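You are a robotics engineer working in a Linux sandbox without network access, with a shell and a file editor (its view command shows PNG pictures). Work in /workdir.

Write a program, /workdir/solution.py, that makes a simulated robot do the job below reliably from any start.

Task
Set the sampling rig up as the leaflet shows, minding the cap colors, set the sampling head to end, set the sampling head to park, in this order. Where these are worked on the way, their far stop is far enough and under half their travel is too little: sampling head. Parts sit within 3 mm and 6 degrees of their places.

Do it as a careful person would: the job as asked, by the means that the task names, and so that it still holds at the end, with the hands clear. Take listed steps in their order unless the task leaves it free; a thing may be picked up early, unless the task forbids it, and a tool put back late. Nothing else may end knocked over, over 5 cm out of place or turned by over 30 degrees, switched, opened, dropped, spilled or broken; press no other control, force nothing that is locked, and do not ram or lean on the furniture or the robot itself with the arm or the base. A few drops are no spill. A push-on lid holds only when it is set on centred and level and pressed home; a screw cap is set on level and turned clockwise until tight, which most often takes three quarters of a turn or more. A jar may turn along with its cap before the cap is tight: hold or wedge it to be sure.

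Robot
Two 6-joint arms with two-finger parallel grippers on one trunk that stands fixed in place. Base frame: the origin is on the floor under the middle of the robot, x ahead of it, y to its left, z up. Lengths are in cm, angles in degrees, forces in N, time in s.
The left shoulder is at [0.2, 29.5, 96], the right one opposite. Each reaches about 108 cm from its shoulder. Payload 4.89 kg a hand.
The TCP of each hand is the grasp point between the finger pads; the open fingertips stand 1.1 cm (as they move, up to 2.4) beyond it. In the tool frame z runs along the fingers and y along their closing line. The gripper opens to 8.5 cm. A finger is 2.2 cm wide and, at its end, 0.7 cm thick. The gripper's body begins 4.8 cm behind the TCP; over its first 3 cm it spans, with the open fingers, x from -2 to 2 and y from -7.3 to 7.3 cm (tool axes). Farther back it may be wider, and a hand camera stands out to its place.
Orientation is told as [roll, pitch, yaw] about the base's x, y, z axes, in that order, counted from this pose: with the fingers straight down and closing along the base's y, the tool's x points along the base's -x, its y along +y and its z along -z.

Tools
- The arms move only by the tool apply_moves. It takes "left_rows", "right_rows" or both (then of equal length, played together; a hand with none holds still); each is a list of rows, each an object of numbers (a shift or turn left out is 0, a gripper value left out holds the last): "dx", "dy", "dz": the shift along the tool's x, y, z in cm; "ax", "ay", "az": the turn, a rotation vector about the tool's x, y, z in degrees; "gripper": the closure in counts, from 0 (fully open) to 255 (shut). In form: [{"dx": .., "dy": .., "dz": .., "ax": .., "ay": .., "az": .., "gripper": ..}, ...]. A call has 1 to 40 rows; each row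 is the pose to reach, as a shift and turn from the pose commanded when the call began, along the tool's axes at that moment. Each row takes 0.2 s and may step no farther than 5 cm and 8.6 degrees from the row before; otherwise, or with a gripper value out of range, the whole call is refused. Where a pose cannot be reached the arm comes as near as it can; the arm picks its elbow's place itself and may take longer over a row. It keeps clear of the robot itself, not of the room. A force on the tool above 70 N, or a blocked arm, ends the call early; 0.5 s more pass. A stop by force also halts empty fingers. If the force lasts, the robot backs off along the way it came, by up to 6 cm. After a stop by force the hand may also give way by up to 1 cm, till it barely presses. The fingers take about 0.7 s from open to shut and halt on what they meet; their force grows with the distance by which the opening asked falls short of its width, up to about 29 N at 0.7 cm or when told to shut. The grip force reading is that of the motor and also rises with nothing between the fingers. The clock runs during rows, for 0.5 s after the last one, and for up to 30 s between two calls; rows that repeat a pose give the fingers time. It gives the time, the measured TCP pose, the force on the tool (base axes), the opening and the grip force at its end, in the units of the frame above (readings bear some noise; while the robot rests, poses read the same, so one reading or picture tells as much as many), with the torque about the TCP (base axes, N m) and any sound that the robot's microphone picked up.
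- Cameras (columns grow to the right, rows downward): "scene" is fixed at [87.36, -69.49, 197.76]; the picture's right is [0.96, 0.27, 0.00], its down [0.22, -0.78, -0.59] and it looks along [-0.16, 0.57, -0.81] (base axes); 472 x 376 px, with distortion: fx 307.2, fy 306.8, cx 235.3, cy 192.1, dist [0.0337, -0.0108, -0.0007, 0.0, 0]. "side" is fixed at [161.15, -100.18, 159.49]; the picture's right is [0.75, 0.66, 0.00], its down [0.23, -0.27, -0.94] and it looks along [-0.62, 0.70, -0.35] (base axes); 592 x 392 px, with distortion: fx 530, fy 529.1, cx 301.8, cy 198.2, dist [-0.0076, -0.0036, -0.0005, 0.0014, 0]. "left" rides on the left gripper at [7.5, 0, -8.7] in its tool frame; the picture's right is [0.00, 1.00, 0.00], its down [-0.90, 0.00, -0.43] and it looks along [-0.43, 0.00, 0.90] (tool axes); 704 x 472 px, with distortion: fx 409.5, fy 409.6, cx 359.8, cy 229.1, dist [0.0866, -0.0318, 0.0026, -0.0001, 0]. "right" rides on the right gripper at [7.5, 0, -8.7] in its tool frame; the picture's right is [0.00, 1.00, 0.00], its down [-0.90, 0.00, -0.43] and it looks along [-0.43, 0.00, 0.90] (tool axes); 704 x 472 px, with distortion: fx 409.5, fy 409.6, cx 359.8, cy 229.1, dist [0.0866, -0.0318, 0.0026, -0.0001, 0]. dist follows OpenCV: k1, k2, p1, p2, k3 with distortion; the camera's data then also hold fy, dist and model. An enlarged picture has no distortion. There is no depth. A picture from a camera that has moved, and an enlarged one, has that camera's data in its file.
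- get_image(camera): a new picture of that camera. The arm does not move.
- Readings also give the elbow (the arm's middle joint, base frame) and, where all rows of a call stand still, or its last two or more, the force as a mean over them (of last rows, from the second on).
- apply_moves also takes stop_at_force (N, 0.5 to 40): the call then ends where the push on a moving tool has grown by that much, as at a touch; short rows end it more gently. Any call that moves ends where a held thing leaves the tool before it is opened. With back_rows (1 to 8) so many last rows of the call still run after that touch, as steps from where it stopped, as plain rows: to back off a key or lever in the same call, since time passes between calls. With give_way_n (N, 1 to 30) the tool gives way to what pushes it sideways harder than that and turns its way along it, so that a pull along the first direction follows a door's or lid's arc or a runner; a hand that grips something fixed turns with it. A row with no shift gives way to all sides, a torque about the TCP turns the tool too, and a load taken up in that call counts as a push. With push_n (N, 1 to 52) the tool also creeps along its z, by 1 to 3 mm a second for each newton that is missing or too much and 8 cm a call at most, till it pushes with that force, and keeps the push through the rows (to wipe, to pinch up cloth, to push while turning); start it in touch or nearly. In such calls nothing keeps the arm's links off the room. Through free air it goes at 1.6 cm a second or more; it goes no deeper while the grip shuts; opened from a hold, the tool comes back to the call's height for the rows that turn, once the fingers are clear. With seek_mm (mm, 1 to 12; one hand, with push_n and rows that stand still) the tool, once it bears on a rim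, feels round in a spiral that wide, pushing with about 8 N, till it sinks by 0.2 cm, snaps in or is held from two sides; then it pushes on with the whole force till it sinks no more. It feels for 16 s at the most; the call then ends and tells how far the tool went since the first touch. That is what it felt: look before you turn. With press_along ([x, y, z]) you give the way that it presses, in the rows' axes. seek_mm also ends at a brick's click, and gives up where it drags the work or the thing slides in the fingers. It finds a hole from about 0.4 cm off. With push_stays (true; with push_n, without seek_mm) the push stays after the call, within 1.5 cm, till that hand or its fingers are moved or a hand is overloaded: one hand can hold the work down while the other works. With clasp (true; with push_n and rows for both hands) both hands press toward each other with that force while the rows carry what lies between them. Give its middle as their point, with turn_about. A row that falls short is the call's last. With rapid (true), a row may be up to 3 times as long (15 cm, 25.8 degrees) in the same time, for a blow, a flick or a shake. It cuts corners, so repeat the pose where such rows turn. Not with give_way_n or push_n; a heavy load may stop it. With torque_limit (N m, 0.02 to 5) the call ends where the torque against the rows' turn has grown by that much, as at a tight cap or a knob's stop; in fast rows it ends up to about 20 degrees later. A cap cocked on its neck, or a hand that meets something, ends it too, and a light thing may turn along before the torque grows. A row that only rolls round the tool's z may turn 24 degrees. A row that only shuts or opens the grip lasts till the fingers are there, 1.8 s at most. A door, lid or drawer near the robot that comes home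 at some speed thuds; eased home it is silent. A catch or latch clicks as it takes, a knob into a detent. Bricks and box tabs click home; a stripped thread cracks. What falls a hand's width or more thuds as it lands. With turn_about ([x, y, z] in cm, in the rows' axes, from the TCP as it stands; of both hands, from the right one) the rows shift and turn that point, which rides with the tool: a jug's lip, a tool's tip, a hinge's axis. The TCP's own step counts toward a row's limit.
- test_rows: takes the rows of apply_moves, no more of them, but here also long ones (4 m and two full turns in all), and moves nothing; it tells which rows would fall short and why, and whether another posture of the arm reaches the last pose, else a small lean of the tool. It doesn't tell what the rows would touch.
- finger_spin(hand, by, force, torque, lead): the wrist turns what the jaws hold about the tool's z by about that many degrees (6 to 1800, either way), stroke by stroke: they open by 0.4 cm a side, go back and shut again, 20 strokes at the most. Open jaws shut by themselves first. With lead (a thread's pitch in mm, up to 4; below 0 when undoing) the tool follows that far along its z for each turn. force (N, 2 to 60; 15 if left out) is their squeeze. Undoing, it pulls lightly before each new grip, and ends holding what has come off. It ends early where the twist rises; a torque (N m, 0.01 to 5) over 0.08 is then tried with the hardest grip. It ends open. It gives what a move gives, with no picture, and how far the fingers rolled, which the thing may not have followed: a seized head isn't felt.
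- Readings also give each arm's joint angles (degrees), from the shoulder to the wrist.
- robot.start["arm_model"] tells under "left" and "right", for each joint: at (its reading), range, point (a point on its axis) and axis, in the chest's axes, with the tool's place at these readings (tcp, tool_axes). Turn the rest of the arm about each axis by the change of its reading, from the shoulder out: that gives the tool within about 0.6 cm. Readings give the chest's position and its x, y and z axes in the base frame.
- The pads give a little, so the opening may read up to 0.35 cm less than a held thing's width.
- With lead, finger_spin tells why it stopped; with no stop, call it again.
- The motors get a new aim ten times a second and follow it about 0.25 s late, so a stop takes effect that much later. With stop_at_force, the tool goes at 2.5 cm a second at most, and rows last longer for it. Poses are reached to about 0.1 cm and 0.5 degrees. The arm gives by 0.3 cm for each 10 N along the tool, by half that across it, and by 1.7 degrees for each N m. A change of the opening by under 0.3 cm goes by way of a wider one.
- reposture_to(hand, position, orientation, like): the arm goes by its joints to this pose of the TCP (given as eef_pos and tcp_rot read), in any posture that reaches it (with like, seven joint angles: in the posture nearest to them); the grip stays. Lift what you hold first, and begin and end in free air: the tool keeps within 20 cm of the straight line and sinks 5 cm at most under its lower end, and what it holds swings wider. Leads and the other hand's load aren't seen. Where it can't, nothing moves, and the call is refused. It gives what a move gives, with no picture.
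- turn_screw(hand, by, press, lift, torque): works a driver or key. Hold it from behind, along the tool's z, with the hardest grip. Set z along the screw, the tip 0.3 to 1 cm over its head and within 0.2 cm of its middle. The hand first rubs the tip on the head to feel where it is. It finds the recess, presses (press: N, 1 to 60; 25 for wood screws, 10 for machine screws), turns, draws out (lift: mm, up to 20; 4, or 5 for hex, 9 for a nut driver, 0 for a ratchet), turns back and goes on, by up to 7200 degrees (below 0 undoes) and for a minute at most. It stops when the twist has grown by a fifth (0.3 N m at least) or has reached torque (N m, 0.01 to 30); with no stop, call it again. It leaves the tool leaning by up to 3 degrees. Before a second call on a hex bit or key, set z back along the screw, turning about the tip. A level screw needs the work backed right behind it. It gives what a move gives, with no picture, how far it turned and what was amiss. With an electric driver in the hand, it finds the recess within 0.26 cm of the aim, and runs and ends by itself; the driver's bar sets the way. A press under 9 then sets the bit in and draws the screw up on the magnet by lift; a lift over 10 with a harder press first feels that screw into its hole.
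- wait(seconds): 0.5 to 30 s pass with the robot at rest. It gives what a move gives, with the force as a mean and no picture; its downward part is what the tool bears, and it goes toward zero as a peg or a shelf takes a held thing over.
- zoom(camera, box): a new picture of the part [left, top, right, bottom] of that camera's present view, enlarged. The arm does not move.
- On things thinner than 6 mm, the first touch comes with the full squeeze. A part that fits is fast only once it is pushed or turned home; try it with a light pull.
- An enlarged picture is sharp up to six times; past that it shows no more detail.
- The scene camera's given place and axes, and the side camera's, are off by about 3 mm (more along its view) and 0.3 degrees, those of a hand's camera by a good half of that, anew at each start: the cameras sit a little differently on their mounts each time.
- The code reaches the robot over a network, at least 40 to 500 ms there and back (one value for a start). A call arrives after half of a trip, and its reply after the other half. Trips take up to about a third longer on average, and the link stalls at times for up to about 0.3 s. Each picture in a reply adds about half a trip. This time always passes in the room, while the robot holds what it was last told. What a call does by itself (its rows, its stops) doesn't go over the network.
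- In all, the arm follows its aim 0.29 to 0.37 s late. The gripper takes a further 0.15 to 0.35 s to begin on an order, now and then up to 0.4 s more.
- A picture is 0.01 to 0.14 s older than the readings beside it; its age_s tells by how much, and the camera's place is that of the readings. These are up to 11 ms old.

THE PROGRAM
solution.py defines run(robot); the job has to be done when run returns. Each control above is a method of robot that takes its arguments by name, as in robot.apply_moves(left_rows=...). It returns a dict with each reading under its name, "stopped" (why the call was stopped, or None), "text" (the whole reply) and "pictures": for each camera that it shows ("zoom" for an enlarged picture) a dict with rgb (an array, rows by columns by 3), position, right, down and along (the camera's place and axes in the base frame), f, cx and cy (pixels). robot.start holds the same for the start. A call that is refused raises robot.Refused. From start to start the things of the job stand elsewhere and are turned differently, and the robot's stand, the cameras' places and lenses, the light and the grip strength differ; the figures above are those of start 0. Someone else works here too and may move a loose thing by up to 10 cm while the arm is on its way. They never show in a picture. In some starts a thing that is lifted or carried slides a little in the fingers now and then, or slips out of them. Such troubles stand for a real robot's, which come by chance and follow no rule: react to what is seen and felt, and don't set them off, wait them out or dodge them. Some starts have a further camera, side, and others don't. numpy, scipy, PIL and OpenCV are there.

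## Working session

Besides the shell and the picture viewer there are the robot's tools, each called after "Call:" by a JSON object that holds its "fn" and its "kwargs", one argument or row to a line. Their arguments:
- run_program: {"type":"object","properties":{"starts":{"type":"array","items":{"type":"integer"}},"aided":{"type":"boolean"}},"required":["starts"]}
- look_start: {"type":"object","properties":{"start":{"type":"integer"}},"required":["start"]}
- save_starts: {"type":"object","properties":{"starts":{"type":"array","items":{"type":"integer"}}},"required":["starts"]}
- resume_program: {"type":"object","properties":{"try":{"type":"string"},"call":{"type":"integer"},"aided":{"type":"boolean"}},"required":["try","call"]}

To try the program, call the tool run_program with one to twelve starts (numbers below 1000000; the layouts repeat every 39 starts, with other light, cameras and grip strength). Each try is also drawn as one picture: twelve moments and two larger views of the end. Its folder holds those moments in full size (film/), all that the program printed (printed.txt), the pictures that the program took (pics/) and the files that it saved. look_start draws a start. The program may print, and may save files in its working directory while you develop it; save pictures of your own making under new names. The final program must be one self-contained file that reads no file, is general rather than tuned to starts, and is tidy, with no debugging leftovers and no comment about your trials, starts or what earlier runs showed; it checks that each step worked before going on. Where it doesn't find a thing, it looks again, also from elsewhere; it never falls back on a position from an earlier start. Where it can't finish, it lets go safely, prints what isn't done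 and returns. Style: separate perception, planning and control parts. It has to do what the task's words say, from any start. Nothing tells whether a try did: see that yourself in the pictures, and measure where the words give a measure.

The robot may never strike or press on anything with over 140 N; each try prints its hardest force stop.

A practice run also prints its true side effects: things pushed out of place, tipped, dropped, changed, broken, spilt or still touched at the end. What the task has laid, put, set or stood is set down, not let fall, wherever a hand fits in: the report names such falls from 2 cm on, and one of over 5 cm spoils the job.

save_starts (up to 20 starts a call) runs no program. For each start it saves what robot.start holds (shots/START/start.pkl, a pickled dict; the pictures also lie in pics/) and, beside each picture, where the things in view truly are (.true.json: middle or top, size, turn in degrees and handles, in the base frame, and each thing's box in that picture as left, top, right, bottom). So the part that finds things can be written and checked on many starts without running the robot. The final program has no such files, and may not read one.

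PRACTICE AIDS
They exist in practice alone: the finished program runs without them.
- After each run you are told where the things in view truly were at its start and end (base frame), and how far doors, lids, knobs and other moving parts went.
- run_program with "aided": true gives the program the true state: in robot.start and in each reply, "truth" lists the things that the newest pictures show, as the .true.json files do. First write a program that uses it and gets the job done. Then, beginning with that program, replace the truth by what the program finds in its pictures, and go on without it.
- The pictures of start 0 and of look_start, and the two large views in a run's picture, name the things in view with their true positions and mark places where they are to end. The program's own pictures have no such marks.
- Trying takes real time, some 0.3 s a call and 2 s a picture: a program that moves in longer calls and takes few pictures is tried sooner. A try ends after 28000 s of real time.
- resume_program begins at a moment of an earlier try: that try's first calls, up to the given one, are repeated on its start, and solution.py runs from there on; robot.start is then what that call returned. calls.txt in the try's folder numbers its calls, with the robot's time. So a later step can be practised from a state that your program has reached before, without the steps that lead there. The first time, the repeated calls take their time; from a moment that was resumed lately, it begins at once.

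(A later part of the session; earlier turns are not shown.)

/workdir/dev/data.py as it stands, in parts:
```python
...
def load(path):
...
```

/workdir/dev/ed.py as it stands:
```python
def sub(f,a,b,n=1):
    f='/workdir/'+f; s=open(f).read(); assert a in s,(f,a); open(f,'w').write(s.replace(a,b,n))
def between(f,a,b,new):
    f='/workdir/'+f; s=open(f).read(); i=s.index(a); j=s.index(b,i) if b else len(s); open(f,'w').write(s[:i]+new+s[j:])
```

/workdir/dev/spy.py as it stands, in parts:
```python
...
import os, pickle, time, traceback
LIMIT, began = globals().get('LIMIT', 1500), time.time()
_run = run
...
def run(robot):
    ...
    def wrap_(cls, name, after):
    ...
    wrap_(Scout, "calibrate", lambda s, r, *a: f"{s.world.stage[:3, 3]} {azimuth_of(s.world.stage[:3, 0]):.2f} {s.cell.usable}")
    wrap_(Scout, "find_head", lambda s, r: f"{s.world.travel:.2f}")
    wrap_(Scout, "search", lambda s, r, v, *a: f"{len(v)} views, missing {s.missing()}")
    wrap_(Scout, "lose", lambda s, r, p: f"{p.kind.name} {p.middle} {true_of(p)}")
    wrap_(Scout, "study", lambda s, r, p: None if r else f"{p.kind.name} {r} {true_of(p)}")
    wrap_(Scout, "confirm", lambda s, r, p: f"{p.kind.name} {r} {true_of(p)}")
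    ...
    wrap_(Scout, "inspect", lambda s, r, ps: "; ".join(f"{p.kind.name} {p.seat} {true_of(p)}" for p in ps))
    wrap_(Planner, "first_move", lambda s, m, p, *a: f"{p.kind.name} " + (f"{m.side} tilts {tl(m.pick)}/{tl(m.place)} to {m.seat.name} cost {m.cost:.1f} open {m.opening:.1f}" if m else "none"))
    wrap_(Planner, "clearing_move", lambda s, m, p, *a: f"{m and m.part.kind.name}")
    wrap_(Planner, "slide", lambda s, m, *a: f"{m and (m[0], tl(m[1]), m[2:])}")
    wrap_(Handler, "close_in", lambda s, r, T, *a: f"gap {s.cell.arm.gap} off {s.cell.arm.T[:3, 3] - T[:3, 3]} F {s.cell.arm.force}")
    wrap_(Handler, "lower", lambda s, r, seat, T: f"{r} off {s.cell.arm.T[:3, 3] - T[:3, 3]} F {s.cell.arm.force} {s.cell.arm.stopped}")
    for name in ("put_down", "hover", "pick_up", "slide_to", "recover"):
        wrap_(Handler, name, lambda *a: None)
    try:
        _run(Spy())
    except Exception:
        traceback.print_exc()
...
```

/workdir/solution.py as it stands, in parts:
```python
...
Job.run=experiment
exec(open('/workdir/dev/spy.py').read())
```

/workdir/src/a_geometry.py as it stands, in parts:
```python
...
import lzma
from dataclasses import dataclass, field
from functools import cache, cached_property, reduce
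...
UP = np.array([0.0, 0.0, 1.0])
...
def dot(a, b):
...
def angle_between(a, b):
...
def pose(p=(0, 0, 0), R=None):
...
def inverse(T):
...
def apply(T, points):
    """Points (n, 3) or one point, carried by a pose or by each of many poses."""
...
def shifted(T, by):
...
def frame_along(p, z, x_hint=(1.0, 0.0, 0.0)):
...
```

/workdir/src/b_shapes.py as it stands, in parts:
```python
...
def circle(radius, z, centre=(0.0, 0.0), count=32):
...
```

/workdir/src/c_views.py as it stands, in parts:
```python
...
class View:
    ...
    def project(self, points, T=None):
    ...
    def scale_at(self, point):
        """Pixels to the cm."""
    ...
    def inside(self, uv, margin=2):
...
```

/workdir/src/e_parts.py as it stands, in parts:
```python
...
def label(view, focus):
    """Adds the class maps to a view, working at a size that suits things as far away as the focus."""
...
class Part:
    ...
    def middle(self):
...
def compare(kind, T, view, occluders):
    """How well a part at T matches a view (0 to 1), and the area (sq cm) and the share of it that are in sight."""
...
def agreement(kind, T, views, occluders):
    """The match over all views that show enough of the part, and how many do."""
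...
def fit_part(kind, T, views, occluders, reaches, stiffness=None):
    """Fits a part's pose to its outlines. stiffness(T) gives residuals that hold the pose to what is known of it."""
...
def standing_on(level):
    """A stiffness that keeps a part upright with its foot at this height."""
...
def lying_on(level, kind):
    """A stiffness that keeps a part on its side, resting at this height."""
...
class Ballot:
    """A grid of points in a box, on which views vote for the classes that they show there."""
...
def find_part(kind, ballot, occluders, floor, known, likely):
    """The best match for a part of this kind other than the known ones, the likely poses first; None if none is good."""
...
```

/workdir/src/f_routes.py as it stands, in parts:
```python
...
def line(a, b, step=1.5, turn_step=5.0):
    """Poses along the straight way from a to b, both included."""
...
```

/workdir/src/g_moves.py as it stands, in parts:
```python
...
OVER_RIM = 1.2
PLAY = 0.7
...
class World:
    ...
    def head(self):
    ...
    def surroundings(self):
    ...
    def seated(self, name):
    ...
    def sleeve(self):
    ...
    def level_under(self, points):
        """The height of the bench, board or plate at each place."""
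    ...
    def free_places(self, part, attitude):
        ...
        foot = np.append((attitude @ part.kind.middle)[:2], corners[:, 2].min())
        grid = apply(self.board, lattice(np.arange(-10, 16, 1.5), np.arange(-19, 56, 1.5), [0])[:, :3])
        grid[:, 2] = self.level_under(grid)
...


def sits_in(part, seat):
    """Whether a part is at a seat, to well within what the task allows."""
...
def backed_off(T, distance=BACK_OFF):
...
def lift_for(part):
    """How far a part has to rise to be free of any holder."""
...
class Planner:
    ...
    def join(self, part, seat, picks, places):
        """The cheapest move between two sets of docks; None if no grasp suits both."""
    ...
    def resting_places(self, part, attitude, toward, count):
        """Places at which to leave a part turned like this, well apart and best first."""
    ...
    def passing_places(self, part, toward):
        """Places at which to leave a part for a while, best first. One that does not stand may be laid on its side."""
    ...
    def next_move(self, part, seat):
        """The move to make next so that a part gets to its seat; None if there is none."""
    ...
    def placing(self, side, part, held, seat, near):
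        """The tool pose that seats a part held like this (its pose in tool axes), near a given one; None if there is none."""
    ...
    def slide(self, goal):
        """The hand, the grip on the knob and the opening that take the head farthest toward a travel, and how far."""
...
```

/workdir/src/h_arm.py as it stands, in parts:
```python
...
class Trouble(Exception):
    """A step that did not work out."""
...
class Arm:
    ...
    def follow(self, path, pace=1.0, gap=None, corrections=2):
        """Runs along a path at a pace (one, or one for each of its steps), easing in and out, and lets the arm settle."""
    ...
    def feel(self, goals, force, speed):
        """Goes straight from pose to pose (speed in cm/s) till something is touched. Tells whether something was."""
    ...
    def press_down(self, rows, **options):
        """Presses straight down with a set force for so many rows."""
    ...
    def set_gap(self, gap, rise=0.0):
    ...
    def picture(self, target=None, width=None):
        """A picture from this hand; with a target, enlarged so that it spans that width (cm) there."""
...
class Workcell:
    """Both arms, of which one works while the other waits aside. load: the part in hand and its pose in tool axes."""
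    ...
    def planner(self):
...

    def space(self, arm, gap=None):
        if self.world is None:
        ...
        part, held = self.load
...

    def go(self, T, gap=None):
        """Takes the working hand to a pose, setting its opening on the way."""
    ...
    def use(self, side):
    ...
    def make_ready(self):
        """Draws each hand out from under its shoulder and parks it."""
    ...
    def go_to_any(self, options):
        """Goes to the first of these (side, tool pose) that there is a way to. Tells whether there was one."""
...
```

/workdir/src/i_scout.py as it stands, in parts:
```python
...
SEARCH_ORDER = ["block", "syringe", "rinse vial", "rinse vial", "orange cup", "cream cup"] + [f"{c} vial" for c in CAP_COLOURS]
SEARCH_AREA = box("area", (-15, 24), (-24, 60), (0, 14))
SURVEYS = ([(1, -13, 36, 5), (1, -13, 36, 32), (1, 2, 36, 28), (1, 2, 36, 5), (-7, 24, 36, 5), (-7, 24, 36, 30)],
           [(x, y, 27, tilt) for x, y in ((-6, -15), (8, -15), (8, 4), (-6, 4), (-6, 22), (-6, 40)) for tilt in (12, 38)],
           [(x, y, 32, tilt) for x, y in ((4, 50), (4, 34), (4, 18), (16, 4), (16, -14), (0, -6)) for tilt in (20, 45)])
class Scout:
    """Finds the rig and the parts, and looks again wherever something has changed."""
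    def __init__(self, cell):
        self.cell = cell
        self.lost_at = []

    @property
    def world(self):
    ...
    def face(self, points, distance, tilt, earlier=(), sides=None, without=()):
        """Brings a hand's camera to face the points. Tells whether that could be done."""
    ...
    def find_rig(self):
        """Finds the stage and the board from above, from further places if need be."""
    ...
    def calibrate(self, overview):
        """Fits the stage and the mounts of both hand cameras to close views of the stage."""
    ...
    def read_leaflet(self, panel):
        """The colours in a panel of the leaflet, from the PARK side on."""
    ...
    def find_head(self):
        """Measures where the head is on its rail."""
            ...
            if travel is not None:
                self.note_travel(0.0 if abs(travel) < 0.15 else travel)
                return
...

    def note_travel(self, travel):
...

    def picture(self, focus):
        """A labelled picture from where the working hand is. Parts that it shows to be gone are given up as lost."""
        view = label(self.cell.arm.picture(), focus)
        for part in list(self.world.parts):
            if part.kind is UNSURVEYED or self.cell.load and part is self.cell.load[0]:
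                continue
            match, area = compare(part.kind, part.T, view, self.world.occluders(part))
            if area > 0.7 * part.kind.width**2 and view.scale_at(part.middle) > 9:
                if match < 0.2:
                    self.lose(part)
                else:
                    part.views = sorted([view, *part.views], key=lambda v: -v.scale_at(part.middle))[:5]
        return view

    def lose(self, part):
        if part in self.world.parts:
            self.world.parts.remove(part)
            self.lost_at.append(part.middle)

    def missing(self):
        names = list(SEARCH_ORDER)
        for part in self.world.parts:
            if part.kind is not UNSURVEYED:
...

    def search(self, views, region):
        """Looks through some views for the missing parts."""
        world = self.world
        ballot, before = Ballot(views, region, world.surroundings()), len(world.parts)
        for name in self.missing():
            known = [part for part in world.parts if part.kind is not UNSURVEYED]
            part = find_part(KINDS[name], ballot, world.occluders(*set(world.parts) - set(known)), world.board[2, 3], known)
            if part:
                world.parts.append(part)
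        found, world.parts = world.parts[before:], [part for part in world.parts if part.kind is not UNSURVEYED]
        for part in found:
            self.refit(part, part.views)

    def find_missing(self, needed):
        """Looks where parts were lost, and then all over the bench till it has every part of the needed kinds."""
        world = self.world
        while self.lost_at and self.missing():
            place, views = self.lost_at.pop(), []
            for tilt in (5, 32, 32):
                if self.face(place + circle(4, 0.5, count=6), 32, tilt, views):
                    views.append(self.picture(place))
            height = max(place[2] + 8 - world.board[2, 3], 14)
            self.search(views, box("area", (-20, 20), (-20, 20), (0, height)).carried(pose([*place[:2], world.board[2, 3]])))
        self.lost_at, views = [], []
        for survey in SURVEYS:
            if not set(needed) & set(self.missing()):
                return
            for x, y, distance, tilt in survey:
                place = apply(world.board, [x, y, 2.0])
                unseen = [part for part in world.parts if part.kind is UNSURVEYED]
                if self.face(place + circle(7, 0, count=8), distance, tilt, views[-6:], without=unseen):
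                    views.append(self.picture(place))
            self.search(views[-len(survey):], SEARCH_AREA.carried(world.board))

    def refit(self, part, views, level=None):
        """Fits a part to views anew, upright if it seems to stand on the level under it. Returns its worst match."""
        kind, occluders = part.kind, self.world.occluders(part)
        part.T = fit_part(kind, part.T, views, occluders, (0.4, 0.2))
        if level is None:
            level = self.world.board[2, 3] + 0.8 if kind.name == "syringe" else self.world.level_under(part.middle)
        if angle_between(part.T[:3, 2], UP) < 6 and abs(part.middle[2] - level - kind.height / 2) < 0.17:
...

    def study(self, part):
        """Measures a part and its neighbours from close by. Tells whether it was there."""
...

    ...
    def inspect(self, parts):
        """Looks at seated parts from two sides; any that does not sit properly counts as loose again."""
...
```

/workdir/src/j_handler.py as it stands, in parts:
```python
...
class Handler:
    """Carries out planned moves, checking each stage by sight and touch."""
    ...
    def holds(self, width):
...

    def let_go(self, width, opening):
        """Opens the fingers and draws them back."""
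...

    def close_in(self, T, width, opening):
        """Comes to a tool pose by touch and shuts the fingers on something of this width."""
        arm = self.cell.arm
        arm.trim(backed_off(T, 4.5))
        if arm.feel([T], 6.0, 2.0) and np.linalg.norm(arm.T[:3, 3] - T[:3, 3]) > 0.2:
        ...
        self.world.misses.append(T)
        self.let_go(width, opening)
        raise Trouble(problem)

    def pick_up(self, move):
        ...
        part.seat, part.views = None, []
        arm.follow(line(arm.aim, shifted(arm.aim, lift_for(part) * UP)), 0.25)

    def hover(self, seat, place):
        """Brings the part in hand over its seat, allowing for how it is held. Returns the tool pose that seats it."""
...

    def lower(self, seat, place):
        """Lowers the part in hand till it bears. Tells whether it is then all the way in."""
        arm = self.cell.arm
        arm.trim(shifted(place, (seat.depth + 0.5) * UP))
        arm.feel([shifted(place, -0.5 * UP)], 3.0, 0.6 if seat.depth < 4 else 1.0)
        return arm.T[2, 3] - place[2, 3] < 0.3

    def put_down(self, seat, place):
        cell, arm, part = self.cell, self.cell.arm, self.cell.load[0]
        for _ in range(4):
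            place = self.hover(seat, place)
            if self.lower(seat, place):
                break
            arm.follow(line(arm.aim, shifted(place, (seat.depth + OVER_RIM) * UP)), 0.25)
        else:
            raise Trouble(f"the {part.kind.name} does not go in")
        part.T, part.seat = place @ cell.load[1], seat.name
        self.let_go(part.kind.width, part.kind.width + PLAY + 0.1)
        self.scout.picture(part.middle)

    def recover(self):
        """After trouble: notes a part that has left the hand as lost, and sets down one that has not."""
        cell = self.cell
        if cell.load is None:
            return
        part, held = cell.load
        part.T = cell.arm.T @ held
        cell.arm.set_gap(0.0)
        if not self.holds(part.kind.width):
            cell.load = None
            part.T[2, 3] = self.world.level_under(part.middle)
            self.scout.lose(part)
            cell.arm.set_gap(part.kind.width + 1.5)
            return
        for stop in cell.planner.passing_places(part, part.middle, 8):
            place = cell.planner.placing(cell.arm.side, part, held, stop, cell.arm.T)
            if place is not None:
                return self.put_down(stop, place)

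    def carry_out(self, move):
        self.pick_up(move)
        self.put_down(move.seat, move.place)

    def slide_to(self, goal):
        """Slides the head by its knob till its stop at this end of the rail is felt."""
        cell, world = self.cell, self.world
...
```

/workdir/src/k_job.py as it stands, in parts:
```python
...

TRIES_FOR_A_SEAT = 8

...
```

```bash
cd /workdir/dev; python3 - <<'E'
from ed import *
sub('src/g_moves.py','np.arange(-10, 16, 1.5), np.arange(-19, 56, 1.5)','np.arange(-11, 18, 1.5), np.arange(-25, 56, 1.5)')

# ---- scout
sub('src/i_scout.py','''        self.lost_at = []

''','''        self.lost_at, self.likely = [], []
        self.chance = np.random.default_rng(0)

''')
sub('src/i_scout.py','''                self.note_travel(0.0 if abs(travel) < 0.15 else travel)''','''                self.note_travel(0.0 if travel < 0.08 else min(travel, HEAD_TRAVEL))''')
between('src/i_scout.py','    def picture(self, focus)','    def missing(','''    def picture(self, focus):
        """A labelled picture from where the working hand is. Parts that it shows to be gone are given up as lost."""
        view, carried = label(self.cell.arm.picture(), focus), self.cell.carried()
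        for part in list(self.world.parts):
            if part.kind is UNSURVEYED or part is carried:
                continue
            match, area, share = compare(part.kind, part.T, view, self.world.occluders(part))
            if area < 0.7 * part.kind.width**2 or view.scale_at(part.middle) < 9:
                continue
            if match > 0.4:
                part.views = sorted([view, *part.views], key=lambda v: -v.scale_at(part.middle))[:5]
            elif match < 0.15 and share > 0.6 and view.inside(view.project(part.middle), 40):
                self.lose(part)
        return view

    def lose(self, part):
        if part in self.world.parts:
            self.world.parts.remove(part)
            self.lost_at.append(part.middle)
            self.likely.append(part)

''')
between('src/i_scout.py','    def search(self','    def study(','''    def search(self, views, region):
        """Looks through some views for the missing parts."""
        world = self.world
        ballot, before = Ballot(views, region, world.surroundings()), len(world.parts)
        for name in self.missing():
            known = [part for part in world.parts if part.kind is not UNSURVEYED]
            likely = [part.T for part in self.likely if part.kind.name == name][-2:] + [world.sleeve().T] * (name == "syringe")
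            occluders = world.occluders(*set(world.parts) - set(known))
            part = find_part(KINDS[name], ballot, occluders, world.board[2, 3], known, likely)
            if part:
                world.parts.append(part)
        found, world.parts = world.parts[before:], [part for part in world.parts if part.kind is not UNSURVEYED]
        for part in found:
            self.refit(part, part.views)

    def search_around(self, place):
        views, bench = [], self.world.board[2, 3]
        for tilt in (5, 32, 32):
            if self.face(place + circle(4, 0.5, count=6), 32, tilt, views):
                views.append(self.picture(place))
        self.search(views, box("area", (-20, 20), (-20, 20), (0, max(place[2] + 8 - bench, 14))).carried(pose([*place[:2], bench])))

    def survey(self, looks, earlier):
        """Takes pictures of places on the bench, never twice quite alike, and searches them."""
        world, views = self.world, []
        for x, y, distance, tilt in looks + self.chance.uniform(-1, 1, np.shape(looks)) * [1.5, 1.5, 1, 4]:
            place = apply(world.board, [x, y, 2.0])
            unseen = [part for part in world.parts if part.kind is UNSURVEYED]
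            if self.face(place + circle(7, 0, count=8), distance, tilt, (earlier + views)[-6:], without=unseen):
                views.append(self.picture(place))
        self.search(views, SEARCH_AREA.carried(world.board))
        return views

    def find_missing(self):
        """Looks where parts were lost, and then all over the bench, till it has every part."""
        for _ in range(len(SEARCH_ORDER)):
            if self.lost_at and self.missing():
                self.search_around(self.lost_at.pop())
        views = []
        for looks in SURVEYS:
            if self.missing():
                views = self.survey(looks, views)
        self.lost_at = []

    def refit(self, part, views, level=None):
        """Fits a part to views anew, level if it seems to stand or lie on what is under it. Returns its worst match."""
        kind, occluders = part.kind, self.world.occluders(part)
        part.T = fit_part(kind, part.T, views, occluders, (0.4, 0.2))
        if level is None:
            level = self.world.sleeve().T[2, 3] if kind.name == "syringe" else self.world.level_under(part.middle)
        tilt, height = angle_between(part.T[:3, 2], UP), part.middle[2] - level
        if tilt < 6 and abs(height - kind.height / 2) < 0.17:
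            part.T = fit_part(kind, part.T, views, occluders, (0.25, 0.2), standing_on(level))
        elif abs(tilt - 90) < 3 and abs(height - kind.width / 2) < 0.2 and kind.name not in ("block", "syringe"):
            part.T = fit_part(kind, part.T, views, occluders, (0.25, 0.2), lying_on(level, kind))
        return min(agreement(kind, part.T, [view], occluders)[0] or 1.0 for view in views)

''')
sub('src/h_arm.py','''    def space(self, arm''','''    def carried(self):
        """The part in hand, with its pose brought up to date; None if the hand is empty."""
        if self.load is None:
            return None
        part, held = self.load
        part.T = self.arm.T @ held
        return part

    def space(self, arm''')

# ---- handler
between('src/j_handler.py','    def let_go(','    def close_in','''    def let_go(self, opening, rise=0.0):
        """Opens the fingers and draws them back."""
        cell, arm = self.cell, self.cell.arm
        arm.set_gap(max(opening, arm.gap + 0.6), rise)
        cell.load = None
        arm.move(backed_off(arm.aim), 0.4)

''')
sub('src/j_handler.py','arm.trim(backed_off(T, 4.5))','arm.move(backed_off(T, 4.5), 0.3)')
sub('src/j_handler.py','self.let_go(width, opening)','self.let_go(opening)')
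sub('src/j_handler.py','arm.follow(line(arm.aim, shifted(arm.aim, lift_for(part) * UP)), 0.25)','arm.move(shifted(arm.aim, lift_for(part) * UP), 0.25)')
between('src/j_handler.py','    def lower(','    def carry_out','''    def lower(self, seat, place):
        """Lowers the part in hand till it bears, and works it in if it catches. Tells whether it is then in."""
        arm = self.cell.arm

        def left():
            return arm.T[2, 3] - place[2, 3]

        arm.move(shifted(place, (seat.depth + 0.6) * UP), 0.3)
        arm.feel([shifted(place, -0.8 * UP)], 3.0, 0.6 if seat.depth < 4 else 1.0)
        if not seat.depth:
            return left() < 0.6
        for way in (dict(push_n=7.0, give_way_n=1.5), dict(push_n=8.0, seek_mm=4.0)):
            if left() < 0.27 or left() > min(seat.depth + 0.25, 9.0):
                break
            arm.press_down(2 if "seek_mm" in way else 5 + int(left() / 0.32), **way)
        return left() < np.clip(0.45 * seat.depth, 0.35, 1.5)

    def release(self, seat):
        """Lets go of the part in hand at a seat."""
        part = self.cell.carried()
        part.T, part.seat = frame_along(seat.T[:3, 3], seat.T[:3, 2], part.T[:3, 0]), seat.name
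        self.let_go(part.kind.width + PLAY + 0.1, 0.12)
        self.scout.picture(part.middle)

    def put_down(self, seat, place):
        cell, arm = self.cell, self.cell.arm
        for attempt in range(3):
            place = self.hover(seat, place)
            if self.lower(seat, place):
                return self.release(seat)
            arm.move(shifted(arm.aim, (place[2, 3] + seat.depth + OVER_RIM - arm.aim[2, 3]) * UP), 0.25)
        self.world.misses.append(place)
        raise Trouble(f"the {cell.carried().kind.name} does not go in")

    def has_slipped_out(self):
        """Tells whether the part has left the hand; if so, it is to be looked for below."""
        cell, part = self.cell, self.cell.carried()
        cell.arm.set_gap(0.0)
        if self.holds(part.kind.width):
            return False
        cell.load = None
        part.T = shifted(part.T, (self.world.level_under(part.middle) + 1 - part.middle[2]) * UP)
        self.scout.lose(part)
        cell.arm.set_gap(part.kind.width + 1.5)
        return True

    def set_down_as_held(self):
        """Lowers the part in hand onto the nearest free place as it is, till it touches, and lets go."""
        cell, part = self.cell, self.cell.carried()
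        for seat in cell.planner.resting_places(part, part.T[:3, :3], part.middle, 8):
            place = seat.T @ inverse(cell.load[1])
            if cell.go_to_any([(cell.arm.side, shifted(place, 2 * UP))]):
                cell.arm.feel([shifted(place, -UP)], 3.0, 0.8)
                return self.release(seat)
        raise Trouble(f"there is no free place for the {part.kind.name}")

    def empty_hand(self):
        """After trouble: sets down whatever is still in the hand, properly if that can be done."""
        cell = self.cell
        for attempt in range(5):
            try:
                if cell.load is None or self.has_slipped_out():
                    return
                part, held = cell.carried(), cell.load[1]
                stops = cell.planner.passing_places(part, part.middle) if attempt < 2 else []
                places = ((stop, cell.planner.placing(cell.arm.side, part, held, stop, cell.arm.T)) for stop in stops)
                stop, place = next(((stop, place) for stop, place in places if place is not None), (None, None))
                return self.put_down(stop, place) if stop else self.set_down_as_held()
            except Trouble as trouble:
                print(f"Setting down again: {trouble}.")
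        raise Trouble("the part in hand could not be set down")

''')
between('src/j_handler.py','    def slide_to(',None,'''    def draw_head(self, goal):
        """Takes the head by its knob as far toward an end of the rail as one grip can, feeling for the stop."""
        cell, world = self.cell, self.world
        way = np.sign(goal - HEAD_TRAVEL / 2)
        plan = cell.planner.slide(goal + 0.6 * way)
        if plan is None:
            raise Trouble("the knob cannot be reached")
        side, grip, opening, reach = plan
        arm, start, along = cell.use(side), world.travel, -world.stage[:3, 1]
        cell.go(backed_off(grip), opening)
        self.close_in(grip, KNOB_KIND.width, opening)
        grip = arm.aim
        try:
            if way * (reach - start) > 2.5:
                arm.feel([shifted(grip, (reach - start - 2 * way) * along)], 12.0, 2.5)
            arm.feel([shifted(grip, (reach - start) * along)], 5.0, 0.6)
        finally:
            self.scout.note_travel(float(np.clip(start + dot(arm.T[:3, 3] - grip[:3, 3], along), 0, HEAD_TRAVEL)))
            self.let_go(opening)

    def slide_to(self, goal):
        """Slides the head to its stop at one end of the rail, and sees that it is there."""
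        for _ in range(6):
            try:
                self.draw_head(goal)
            except Trouble as trouble:
                print(f"Sliding again: {trouble}.")
            self.scout.find_head()
            if abs(self.world.travel - goal) < 0.3:
                return
        raise Trouble("the head does not reach its stop")
''')

# ---- job
between('src/k_job.py','TRIES_FOR_A_SEAT',None,'''MOST_TRIES_FOR_A_SEAT = 12


class Job:
    """Sets the rig up step by step as the leaflet shows, and then runs the head to END and back to PARK."""

    def __init__(self, robot):
        self.cell = Workcell(robot)
        self.scout = Scout(self.cell)
        self.handler = Handler(self.cell, self.scout)
        self.steps, self.tries = [], Counter()
        self.undone = list(TASKS)

    @property
    def world(self):
        return self.cell.world

    def prepare(self):
        """Finds everything and turns the leaflet into steps, each of which names the kind of part for some seats."""
        self.cell.make_ready()
        self.scout.calibrate(self.scout.find_rig())
        self.scout.find_head()
        vials, cups = self.scout.read_leaflet(VIAL_PANEL), self.scout.read_leaflet(CUP_PANEL)
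        self.steps = [{"block": "block"},
                      {f"well {k}": f"{colour} vial" for k, colour in enumerate(vials, 1)},
                      {f"{ring} ring": f"{colour} cup" for ring, colour in zip(CUP_SEATS, cups)},
                      {"pocket 1": "rinse vial", "pocket 2": "rinse vial"},
                      {"hole": "syringe"}]
        self.scout.find_missing()

    def empty_seats(self, step):
        """The seats of a step that are not filled, once any part found at its seat has been counted in."""
        for name, kind in step.items():
            for part in self.world.parts:
                if part.kind.name == kind and not part.seat and sits_in(part, self.world.seat(name)):
                    part.seat = name
        return {name: kind for name, kind in step.items() if not self.world.seated(name)}

    def advance(self, seats):
        """One move toward filling one of these seats: lying parts first, while there is most room at their seats."""
        options = [(self.tries[name] // 3, round(part.T[2, 2], 1), name, part) for name, kind in seats.items()
                   for part in self.world.parts if part.kind.name == kind and not part.seat]
        if self.scout.lost_at or not options:
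            self.tries.update(dict.fromkeys(seats, 0.5 if options else 4))
            return self.scout.find_missing()
        *_, name, part = min(options, key=lambda option: option[:3])
        self.tries[name] += 1
        if not self.scout.study(part) or self.scout.lost_at or sits_in(part, self.world.seat(name)):
            return None
        move = self.cell.planner.next_move(part, self.world.seat(name))
        if move is None:
            raise Trouble(f"no way to take the {part.kind.name}")
        if move.part is part or self.scout.study(move.part):
            self.handler.carry_out(move)
        return None

    def check(self, step):
        """Looks the parts of a step over. Tells whether all of them sit properly."""
        self.scout.inspect([self.world.seated(name) for name in step])
        return not self.empty_seats(step)

    def set_up(self):
        """Works at the first step that is not done, and looks each one over when it is, till all are."""
        checked = set()
        while len(checked) < len(self.steps):
            number, step = next((k, step) for k, step in enumerate(self.steps) if self.empty_seats(step) or k not in checked)
            checked.discard(number)
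            seats = self.empty_seats(step)
            if any(self.tries[name] > MOST_TRIES_FOR_A_SEAT for name in seats):
                raise Trouble(f"could not fill: {', '.join(seats)}")
            try:
                if seats:
                    self.advance(seats)
                elif self.check(step):
                    checked.add(number)
            except Trouble as trouble:
                print(f"Trying again: {trouble}.")
                self.tries.update(dict.fromkeys(step, 0.25))
                self.handler.empty_hand()

    def still_set_up(self):
        return all(not self.empty_seats(step) and self.check(step) for step in self.steps)

    def run(self):
        self.prepare()
        for _ in range(3):
            self.undone = list(TASKS)
            self.set_up()
            for goal in (HEAD_TRAVEL, 0.0):
                self.undone.pop(0)
                self.handler.slide_to(goal)
            if self.still_set_up():
                self.undone = []
                return
        self.undone = TASKS[:1]
        raise Trouble("the rig does not stay set up")

    def stand_down(self):
        """Leaves the hands empty and clear of the rig."""
        for action in (self.handler.empty_hand, self.cell.park):
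            try:
                action()
            except Trouble as trouble:
                print(f"While standing down: {trouble}.")


def run(robot):
    job = Job(robot)
    try:
        job.run()
        print("Done: the rig is set up, and its head has been at END and is back at PARK.")
    except Trouble as trouble:
        print(f"Stopped: {trouble}. Not done: {'; '.join(job.undone)}.")
    job.stand_down()
''')
sub('src/k_job.py','MOST_TRIES_FOR_A_SEAT = 12','TASKS = ["set the sampling rig up", "set the head to END", "set the head to PARK"]\nMOST_TRIES_FOR_A_SEAT = 12')
sub('src/a_geometry.py','from dataclasses','from collections import Counter\nfrom dataclasses')
sub('src/j_handler.py','''        self.put_down(move.seat, move.place)
''','''        self.put_down(move.seat, move.place)
        if move.seat.T[2, 3] + move.seat.depth > self.world.head[2, 3] - 1:
            self.scout.find_head()
''')
sub('dev/spy.py','''for name in ("put_down", "hover", "pick_up", "slide_to", "recover"):''','''wrap_(Handler, "release", lambda s, r, seat: f"{seat.name}")
    wrap_(Arm, "press_down", lambda s, r, *a: f"{s.T[:3, 3]} F {s.force} {s.stopped}")
    for name in ("put_down", "hover", "pick_up", "slide_to", "empty_hand", "draw_head"):''')
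sub('dev/spy.py','"first_move"','"next_move"')
sub('dev/spy.py','''f"{p.kind.name} " + (f"{m.side}''','''f"{p.kind.name} " + (f"[{m.part.kind.name}] {m.side}''')
sub('dev/spy.py','''    wrap_(Planner, "clearing_move", lambda s, m, p, *a: f"{m and m.part.kind.name}")\n''','')
sub('dev/spy.py',"globals().get('LIMIT', 1500)","globals().get('LIMIT', 2400)")
E
cd ..; sed -n '/def carry_out/,/def draw_head/p' src/j_handler.py; python3 dev/build.py dev/spy.py; python3 -c "
import ast;ast.parse(open('solution.py').read())"; python3 -m pyflakes solution.py 2>&1 | head
```

```text
    def carry_out(self, move):
        self.pick_up(move)
        self.put_down(move.seat, move.place)
        if move.seat.T[2, 3] + move.seat.depth > self.world.head[2, 3] - 1:
            self.scout.find_head()

    def draw_head(self, goal):
python3.13: No module named pyflakes
```

Call:
{"fn": "run_program", "kwargs": {
  "starts": [0,1,2,4,8,22],
  "aided": true
}}

```text
start 0: the program ran to its end; ended at 880 s after 315 calls; force stops 0; side effects: none; picture: runs/016_start0/film.png
truly, at the start (base frame, cm): sampling rig stage middle [74.5, 7.5, 99.4], turned -90.0 degrees; five-well block middle [65.7, -26.7, 92.6], turned -90.0 degrees; green-capped screening vial middle [83.6, -49.3, 93.0], turned -48.0 degrees; white-capped screening vial middle [63.8, -45.6, 93.0], turned -13.0 degrees; yellow-capped screening vial middle [75.3, -37.9, 93.6], turned -7.0 degrees; red-capped screening vial middle [74.3, -19.0, 93.6], turned 90.0 degrees; blue-capped screening vial middle [69.1, -39.5, 93.6], turned -23.0 degrees; black-capped rinse vial middle [68.8, -44.4, 93.8], turned 79.0 degrees; black-capped rinse vial middle [76.5, -45.4, 93.8], turned 158.0 degrees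; cream wash cup middle [85.4, -32.7, 92.8], turned -136.0 degrees; orange waste cup middle [83.6, -23.7, 93.1], turned 39.0 degrees; sampling syringe middle [79.1, -38.3, 97.8], turned -90.0 degrees; sampling head middle [75.2, 23.7, 106.9], slid to 0.0 (shut 0.0, open 32.4)
truly, at the end (base frame, cm): sampling rig stage middle [74.5, 7.5, 99.4], turned -90.0 degrees; five-well block middle [70.4, -4.3, 93.4], turned -90.0 degrees; green-capped screening vial middle [70.4, -7.2, 95.0], turned 10.0 degrees; white-capped screening vial middle [70.5, -4.3, 95.0], turned -23.0 degrees; yellow-capped screening vial middle [75.3, -37.9, 93.6], turned -7.0 degrees; red-capped screening vial middle [74.3, -19.0, 93.6], turned 90.0 degrees; blue-capped screening vial middle [70.5, 1.5, 95.0], turned -18.0 degrees; black-capped rinse vial middle [68.8, -44.4, 93.8], turned 79.0 degrees; black-capped rinse vial middle [76.5, -45.4, 93.8], turned 158.0 degrees; cream wash cup middle [85.4, -32.7, 92.8], turned -136.0 degrees; orange waste cup middle [83.6, -23.7, 93.1], turned 39.0 degrees; sampling syringe middle [79.1, -38.3, 97.8], turned -90.0 degrees; sampling head middle [75.2, 23.7, 106.9], slid to 0.0 (shut 0.0, open 32.4)
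truly, parts that move: sampling head slides from 0 (shut) to 324 (open) mm: 0 at the start, 0 to 0 on the way, 0 at the end; stir knob turns from 0 (shut) to 270 (open) degrees: 0 at the start, 0 to 0 on the way, 0 at the end
Trying again: something has been moved.
Trying again: something has been moved.
Stopped: could not fill: block. Not done: set the sampling rig up; set the head to END; set the head to PARK.
315 calls 137 pictures 206 s cpu 1296 s real

start 1: the program ran to its end; ended at 893 s after 309 calls; force stops 0; side effects: none; picture: runs/016_start1/film.png
truly, at the start (base frame, cm): sampling rig stage middle [64.5, 17.5, 99.4], turned -90.0 degrees; five-well block middle [54.0, -15.6, 92.6], turned -68.0 degrees; green-capped screening vial middle [66.1, -9.1, 93.6], turned 74.0 degrees; white-capped screening vial middle [56.6, -34.0, 93.0], turned -180.0 degrees; yellow-capped screening vial middle [65.1, -16.1, 93.6], turned 149.0 degrees; red-capped screening vial middle [74.8, -25.6, 93.0], turned -19.0 degrees; blue-capped screening vial middle [51.5, 6.0, 93.0], turned 125.0 degrees; black-capped rinse vial middle [75.7, -15.7, 92.1], turned 91.0 degrees; black-capped rinse vial middle [60.9, -35.8, 93.8], turned -177.0 degrees; cream wash cup middle [52.6, -38.8, 92.8], turned -174.0 degrees; orange waste cup middle [72.7, -37.2, 92.8], turned 103.0 degrees; sampling syringe middle [69.1, -28.3, 97.8], turned -90.0 degrees; sampling head middle [65.2, 33.7, 106.9], slid to 0.0 (shut 0.0, open 32.4)
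truly, at the end (base frame, cm): sampling rig stage middle [64.5, 17.5, 99.4], turned -90.0 degrees; five-well block middle [60.5, 5.6, 93.4], turned -90.0 degrees; green-capped screening vial middle [66.1, -9.1, 93.6], turned 74.0 degrees; white-capped screening vial middle [56.6, -34.0, 93.0], turned -180.0 degrees; yellow-capped screening vial middle [65.1, -16.1, 93.6], turned 149.0 degrees; red-capped screening vial middle [60.6, 8.6, 95.0], turned 43.0 degrees; blue-capped screening vial middle [60.5, 11.4, 95.0], turned 143.0 degrees; black-capped rinse vial middle [75.7, -15.7, 92.1], turned 91.0 degrees; black-capped rinse vial middle [60.9, -35.8, 93.8], turned -177.0 degrees; cream wash cup middle [52.6, -38.8, 92.8], turned -174.0 degrees; orange waste cup middle [72.7, -37.2, 92.8], turned 103.0 degrees; sampling syringe middle [69.1, -28.3, 97.8], turned -90.0 degrees; sampling head middle [65.2, 33.7, 106.9], slid to -0.0 (shut 0.0, open 32.4)
truly, parts that move: sampling head slides from 0 (shut) to 324 (open) mm: 0 at the start, 0 to 0 on the way, -0 at the end; stir knob turns from 0 (shut) to 270 (open) degrees: 0 at the start, 0 to 0 on the way, 0 at the end; hotplate power switch turns from -12 (shut) to 12 (open) degrees: 12 at the start, 12 to 12 on the way, 12 at the end
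Trying again: the right arm was held up on its way (it fell short).
Stopped: could not fill: block. Not done: set the sampling rig up; set the head to END; set the head to PARK.
309 calls 135 pictures 276 s cpu 1341 s real

start 2: the program ran to its end; ended at 898 s after 340 calls; force stops 0; side effects: none; picture: runs/016_start2/film.png
truly, at the start (base frame, cm): sampling rig stage middle [59.5, 2.5, 99.4], turned -90.0 degrees; five-well block middle [50.7, -31.7, 92.6], turned -90.0 degrees; green-capped screening vial middle [61.2, -50.1, 93.0], turned 173.0 degrees; white-capped screening vial middle [59.5, -53.5, 93.0], turned 79.0 degrees; yellow-capped screening vial middle [70.7, -41.2, 93.0], turned -84.0 degrees; red-capped screening vial middle [58.3, -26.8, 93.6], turned 25.0 degrees; blue-capped screening vial middle [65.5, -51.3, 93.0], turned 50.0 degrees; black-capped rinse vial middle [60.8, -38.8, 94.4], turned 108.0 degrees; black-capped rinse vial middle [70.7, -32.1, 92.1], turned -77.0 degrees; cream wash cup middle [55.1, -45.6, 93.4], turned 115.0 degrees; orange waste cup middle [65.8, -47.7, 92.3], turned -86.0 degrees; sampling syringe middle [64.1, -43.3, 97.8], turned -90.0 degrees; sampling head middle [60.2, 18.7, 106.9], slid to 0.0 (shut 0.0, open 32.4)
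truly, at the end (base frame, cm): sampling rig stage middle [59.5, 2.5, 99.4], turned -90.0 degrees; five-well block middle [55.4, -9.3, 93.4], turned 90.0 degrees; green-capped screening vial middle [61.2, -50.1, 93.0], turned 173.0 degrees; white-capped screening vial middle [55.5, -9.3, 95.0], turned 87.0 degrees; yellow-capped screening vial middle [70.7, -41.2, 93.0], turned -84.0 degrees; red-capped screening vial middle [55.4, -6.4, 95.0], turned 86.0 degrees; blue-capped screening vial middle [55.4, -3.5, 95.0], turned -70.0 degrees; black-capped rinse vial middle [60.8, -38.8, 94.4], turned 108.0 degrees; black-capped rinse vial middle [70.7, -32.1, 92.1], turned -77.0 degrees; cream wash cup middle [55.1, -45.6, 93.4], turned 115.0 degrees; orange waste cup middle [65.8, -47.7, 92.3], turned -86.0 degrees; sampling syringe middle [64.1, -43.3, 97.8], turned -90.0 degrees; sampling head middle [60.2, 18.7, 106.9], slid to 0.0 (shut 0.0, open 32.4)
truly, parts that move: sampling head slides from 0 (shut) to 324 (open) mm: 0 at the start, 0 to 0 on the way, 0 at the end; stir knob turns from 0 (shut) to 270 (open) degrees: 0 at the start, 0 to 0 on the way, 0 at the end; hotplate power switch turns from -12 (shut) to 12 (open) degrees: 12 at the start, 12 to 12 on the way, 12 at the end
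Stopped: could not fill: block. Not done: set the sampling rig up; set the head to END; set the head to PARK.
340 calls 150 pictures 280 s cpu 1371 s real

start 4: the program ran to its end; ended at 1302 s after 518 calls; force stops 0; side effects: none; picture: runs/016_start4/film.png
truly, at the start (base frame, cm): sampling rig stage middle [43.8, 61.5, 99.4], turned -45.0 degrees; five-well block middle [61.8, 31.1, 92.6], turned -45.0 degrees; green-capped screening vial middle [79.7, 25.1, 91.4], turned -130.0 degrees; white-capped screening vial middle [78.6, 16.0, 93.0], turned 130.0 degrees; yellow-capped screening vial middle [73.5, 26.2, 93.6], turned 72.0 degrees; red-capped screening vial middle [75.1, 18.2, 93.0], turned 74.0 degrees; blue-capped screening vial middle [39.7, 46.9, 93.0], turned -86.0 degrees; black-capped rinse vial middle [72.8, 49.3, 92.1], turned -42.0 degrees; black-capped rinse vial middle [79.3, 41.5, 93.8], turned -55.0 degrees; cream wash cup middle [72.6, 32.5, 93.4], turned 134.0 degrees; orange waste cup middle [84.5, 27.5, 92.8], turned -40.0 degrees; sampling syringe middle [79.5, 32.4, 97.8], turned -45.0 degrees; sampling head middle [32.8, 73.5, 106.9], slid to 0.0 (shut 0.0, open 32.4)
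truly, at the end (base frame, cm): sampling rig stage middle [43.8, 61.5, 99.4], turned -45.0 degrees; five-well block middle [49.4, 50.4, 93.4], turned -45.0 degrees; green-capped screening vial middle [51.4, 48.3, 95.0], turned 116.0 degrees; white-capped screening vial middle [49.4, 50.4, 95.0], turned -163.0 degrees; yellow-capped screening vial middle [53.4, 46.3, 95.0], turned 136.0 degrees; red-capped screening vial middle [47.3, 52.5, 95.0], turned 142.0 degrees; blue-capped screening vial middle [45.3, 54.5, 95.0], turned -87.0 degrees; black-capped rinse vial middle [72.8, 49.3, 92.1], turned -42.0 degrees; black-capped rinse vial middle [79.3, 41.5, 93.8], turned -55.0 degrees; cream wash cup middle [72.6, 32.5, 93.4], turned 134.0 degrees; orange waste cup middle [77.4, 3.0, 1.6], turned 11.0 degrees; sampling syringe middle [79.5, 32.4, 97.8], turned -45.0 degrees; sampling head middle [32.8, 73.5, 106.9], slid to 0.0 (shut 0.0, open 32.4); rig leaflet middle [11.6, 94.4, 104.0], turned -45.0 degrees
truly, parts that move: sampling head slides from 0 (shut) to 324 (open) mm: 0 at the start, 0 to 0 on the way, 0 at the end; stir knob turns from 0 (shut) to 270 (open) degrees: 0 at the start, 0 to 0 on the way, 0 at the end; hotplate power switch turns from -12 (shut) to 12 (open) degrees: 12 at the start, 12 to 12 on the way, 12 at the end
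Stopped: could not fill: block. Not done: set the sampling rig up; set the head to END; set the head to PARK.
518 calls 220 pictures 312 s cpu 1855 s real

start 8: the program ran to its end; ended at 999 s after 385 calls; force stops 0; side effects: none; picture: runs/016_start8/film.png
truly, at the start (base frame, cm): sampling rig stage middle [69.5, 2.5, 99.4], turned -90.0 degrees; five-well block middle [58.9, -31.0, 92.6], turned -69.0 degrees; green-capped screening vial middle [67.0, -52.8, 93.0], turned 75.0 degrees; white-capped screening vial middle [55.5, -16.0, 93.0], turned -64.0 degrees; yellow-capped screening vial middle [55.2, -11.2, 93.0], turned -163.0 degrees; red-capped screening vial middle [80.2, -42.2, 93.0], turned 89.0 degrees; blue-capped screening vial middle [79.8, -37.9, 91.4], turned -90.0 degrees; black-capped rinse vial middle [69.8, -36.0, 94.4], turned 93.0 degrees; black-capped rinse vial middle [79.8, -53.7, 93.8], turned -29.0 degrees; cream wash cup middle [73.9, -50.9, 92.8], turned -98.0 degrees; orange waste cup middle [66.5, -47.6, 93.1], turned -12.0 degrees; sampling syringe middle [74.1, -43.3, 97.8], turned -90.0 degrees; sampling head middle [70.2, 18.7, 106.9], slid to 0.0 (shut 0.0, open 32.4)
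truly, at the end (base frame, cm): sampling rig stage middle [69.5, 2.5, 99.4], turned -90.0 degrees; five-well block middle [65.4, -9.3, 93.4], turned -90.0 degrees; green-capped screening vial middle [65.4, -12.1, 95.0], turned 128.0 degrees; white-capped screening vial middle [65.4, -9.3, 95.0], turned 0.0 degrees; yellow-capped screening vial middle [55.2, -11.2, 93.0], turned -163.0 degrees; red-capped screening vial middle [65.5, -6.3, 95.0], turned 109.0 degrees; blue-capped screening vial middle [65.4, -3.5, 95.0], turned -58.0 degrees; black-capped rinse vial middle [69.8, -36.0, 94.4], turned 93.0 degrees; black-capped rinse vial middle [79.8, -53.7, 93.8], turned -29.0 degrees; cream wash cup middle [73.9, -50.9, 92.8], turned -98.0 degrees; orange waste cup middle [66.5, -47.6, 93.1], turned -12.0 degrees; sampling syringe middle [74.1, -43.3, 97.8], turned -90.0 degrees; sampling head middle [70.2, 18.7, 106.9], slid to 0.0 (shut 0.0, open 32.4)
truly, parts that move: sampling head slides from 0 (shut) to 324 (open) mm: 0 at the start, 0 to 0 on the way, 0 at the end; stir knob turns from 0 (shut) to 270 (open) degrees: 0 at the start, 0 to 0 on the way, 0 at the end
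Stopped: could not fill: block. Not done: set the sampling rig up; set the head to END; set the head to PARK.
385 calls 161 pictures 238 s cpu 1478 s real

start 22: the program ran to its end; ended at 450 s after 151 calls; force stops 0; side effects: none; picture: runs/016_start22/film.png
truly, at the start (base frame, cm): sampling rig stage middle [54.5, 17.5, 99.4], turned -90.0 degrees; five-well block middle [45.7, -16.7, 92.6], turned -90.0 degrees; green-capped screening vial middle [58.9, -19.4, 93.6], turned -176.0 degrees; white-capped screening vial middle [65.3, -8.4, 91.4], turned 90.0 degrees; yellow-capped screening vial middle [55.9, -19.9, 93.6], turned -38.0 degrees; red-capped screening vial middle [41.7, 5.2, 93.0], turned 53.0 degrees; blue-capped screening vial middle [51.3, -39.3, 93.0], turned -167.0 degrees; black-capped rinse vial middle [54.6, -29.6, 94.4], turned -96.0 degrees; black-capped rinse vial middle [46.0, -37.0, 93.8], turned -44.0 degrees; cream wash cup middle [45.9, -28.4, 93.4], turned -90.0 degrees; orange waste cup middle [57.0, -36.2, 92.8], turned -55.0 degrees; sampling syringe middle [59.1, -28.3, 97.8], turned -90.0 degrees; sampling head middle [55.2, 33.7, 106.9], slid to 0.0 (shut 0.0, open 32.4)
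truly, at the end (base frame, cm): sampling rig stage middle [54.5, 17.5, 99.4], turned -90.0 degrees; five-well block middle [50.5, 5.7, 93.4], turned 90.0 degrees; green-capped screening vial middle [58.9, -19.4, 93.6], turned -176.0 degrees; white-capped screening vial middle [65.3, -8.4, 91.4], turned 90.0 degrees; yellow-capped screening vial middle [55.9, -19.9, 93.6], turned -38.0 degrees; red-capped screening vial middle [41.7, 5.2, 93.0], turned 53.0 degrees; blue-capped screening vial middle [51.3, -39.3, 93.0], turned -167.0 degrees; black-capped rinse vial middle [54.6, -29.6, 94.4], turned -96.0 degrees; black-capped rinse vial middle [46.0, -37.0, 93.8], turned -44.0 degrees; cream wash cup middle [45.9, -28.4, 93.4], turned -90.0 degrees; orange waste cup middle [57.0, -36.2, 92.8], turned -55.0 degrees; sampling syringe middle [59.1, -28.3, 97.8], turned -90.0 degrees; sampling head middle [55.2, 33.7, 106.9], slid to 0.0 (shut 0.0, open 32.4)
truly, parts that move: sampling head slides from 0 (shut) to 324 (open) mm: 0 at the start, 0 to 0 on the way, 0 at the end; stir knob turns from 0 (shut) to 270 (open) degrees: 0 at the start, 0 to 0 on the way, 0 at the end; hotplate power switch turns from -12 (shut) to 12 (open) degrees: 12 at the start, 12 to 12 on the way, 12 at the end
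Trying again: the left arm was held up on its way (it fell short).
Stopped: could not fill: block. Not done: set the sampling rig up; set the head to END; set the head to PARK.
151 calls 67 pictures 138 s cpu 679 s real
```

```bash
cd /workdir; awk 'NR%8==0' /tmp/mem.txt | cut -c1-100; cut -c1-170 runs/016_start22/notes.txt | head -40
```

```text
20:22:59 Mem: 3987 633 3201 13 396 3354 0.38 0.62 0.59 1/140 5282
20:25:39 Mem: 3987 1339 2448 13 443 2647 2.06 1.09 0.77 8/151 5365
20:28:20 Mem: 3987 1301 2482 13 446 2685 2.10 1.68 1.06 1/150 5430
20:31:00 Mem: 3987 1664 2127 13 440 2323 1.38 1.47 1.07 3/151 5495
20:33:41 Mem: 3987 1626 2184 13 421 2360 1.46 1.50 1.15 3/151 5560
20:36:21 Mem: 3987 1753 2008 13 471 2234 2.13 1.79 1.31 1/146 5634
20:39:02 Mem: 3987 2025 1741 13 467 1961 2.71 1.99 1.45 4/146 5699
20:41:42 Mem: 3987 1955 1842 13 436 2031 1.22 1.70 1.43 2/147 5764
20:44:23 Mem: 3987 1881 1867 13 486 2105 1.54 1.58 1.42 3/140 5828
20:47:03 Mem: 3987 787 2838 13 611 3199 1.05 1.31 1.34 1/127 5921
20:49:44 Mem: 3987 745 3000 13 492 3241 0.55 0.94 1.19 1/125 5994
20:52:24 Mem: 3987 771 3046 13 420 3216 0.42 0.70 1.05 2/126 6060
20:55:04 Mem: 3987 396 3453 13 387 3590 0.17 0.49 0.91 2/122 6124
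[32 87s] calibrate [54.51 17.56 92.13] -0.02 ['left', 'right']
[36 98s] find_head 0.00
[53 136s] search 6 views, missing []
[57 162s] next_move block [block] left tilts 15/15 to block cost 0.8 open 5.1
[59 170s] confirm block True err [0.1  0.05 0.02] tilt 0.0/0
[62 179s] close_in gap 4.0 off [-0.01  0.02  0.07] F [-0.37  0.    0.42]
[66 191s] look_in_hand gap 4.0 err [ 0.   -0.03 -0.01] tilt 0.2/0
[69 199s] press_down [50.45  5.9  96.05] F [ 0.14 -2.52  0.5 ] None
[70 206s] STOPPED stopped in row 2 (left hand): it sank and bears again, or is held from two sides; the commanded pose is now the measured one
[70 206s] press_down [50.52  5.91 95.73] F [0.06 0.35 4.1 ] stopped in row 2 (left hand): it sank and bears again, or is held from two sides; the commanded pose is now th
[70 206s] lower True off [ 0.01 -0.11 -0.04] F [0.06 0.35 4.1 ] stopped in row 2 (left hand): it sank and bears again, or is held from two sides; the commanded pose is no
[73 210s] release block
[77 217s] inspect block None err [ 0.12 -0.08  0.03] tilt 6.5/0
[81 227s] lose block [50.51  5.63 93.42] err [ 0.01 -0.07  0.02] tilt 0.0/0
[81 227s] study block False err [ 0.01 -0.07  0.02] tilt 0.0/0
[87 240s] search 3 views, missing ['block']
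[99 276s] search 6 views, missing []
[107 300s] lose block [50.63  5.74 93.43] err [0.13 0.04 0.03] tilt 0.0/0
[107 300s] inspect block block err [0.13 0.04 0.03] tilt 0.0/0
[113 313s] search 3 views, missing ['block']
[125 352s] search 6 views, missing []
[129 373s] lose block [50.49  5.72 93.43] err [-0.01  0.02  0.03] tilt 0.0/0
[129 373s] study block False err [-0.01  0.02  0.03] tilt 0.0/0
[135 386s] search 3 views, missing ['block']
[147 423s] search 6 views, missing ['block']
```

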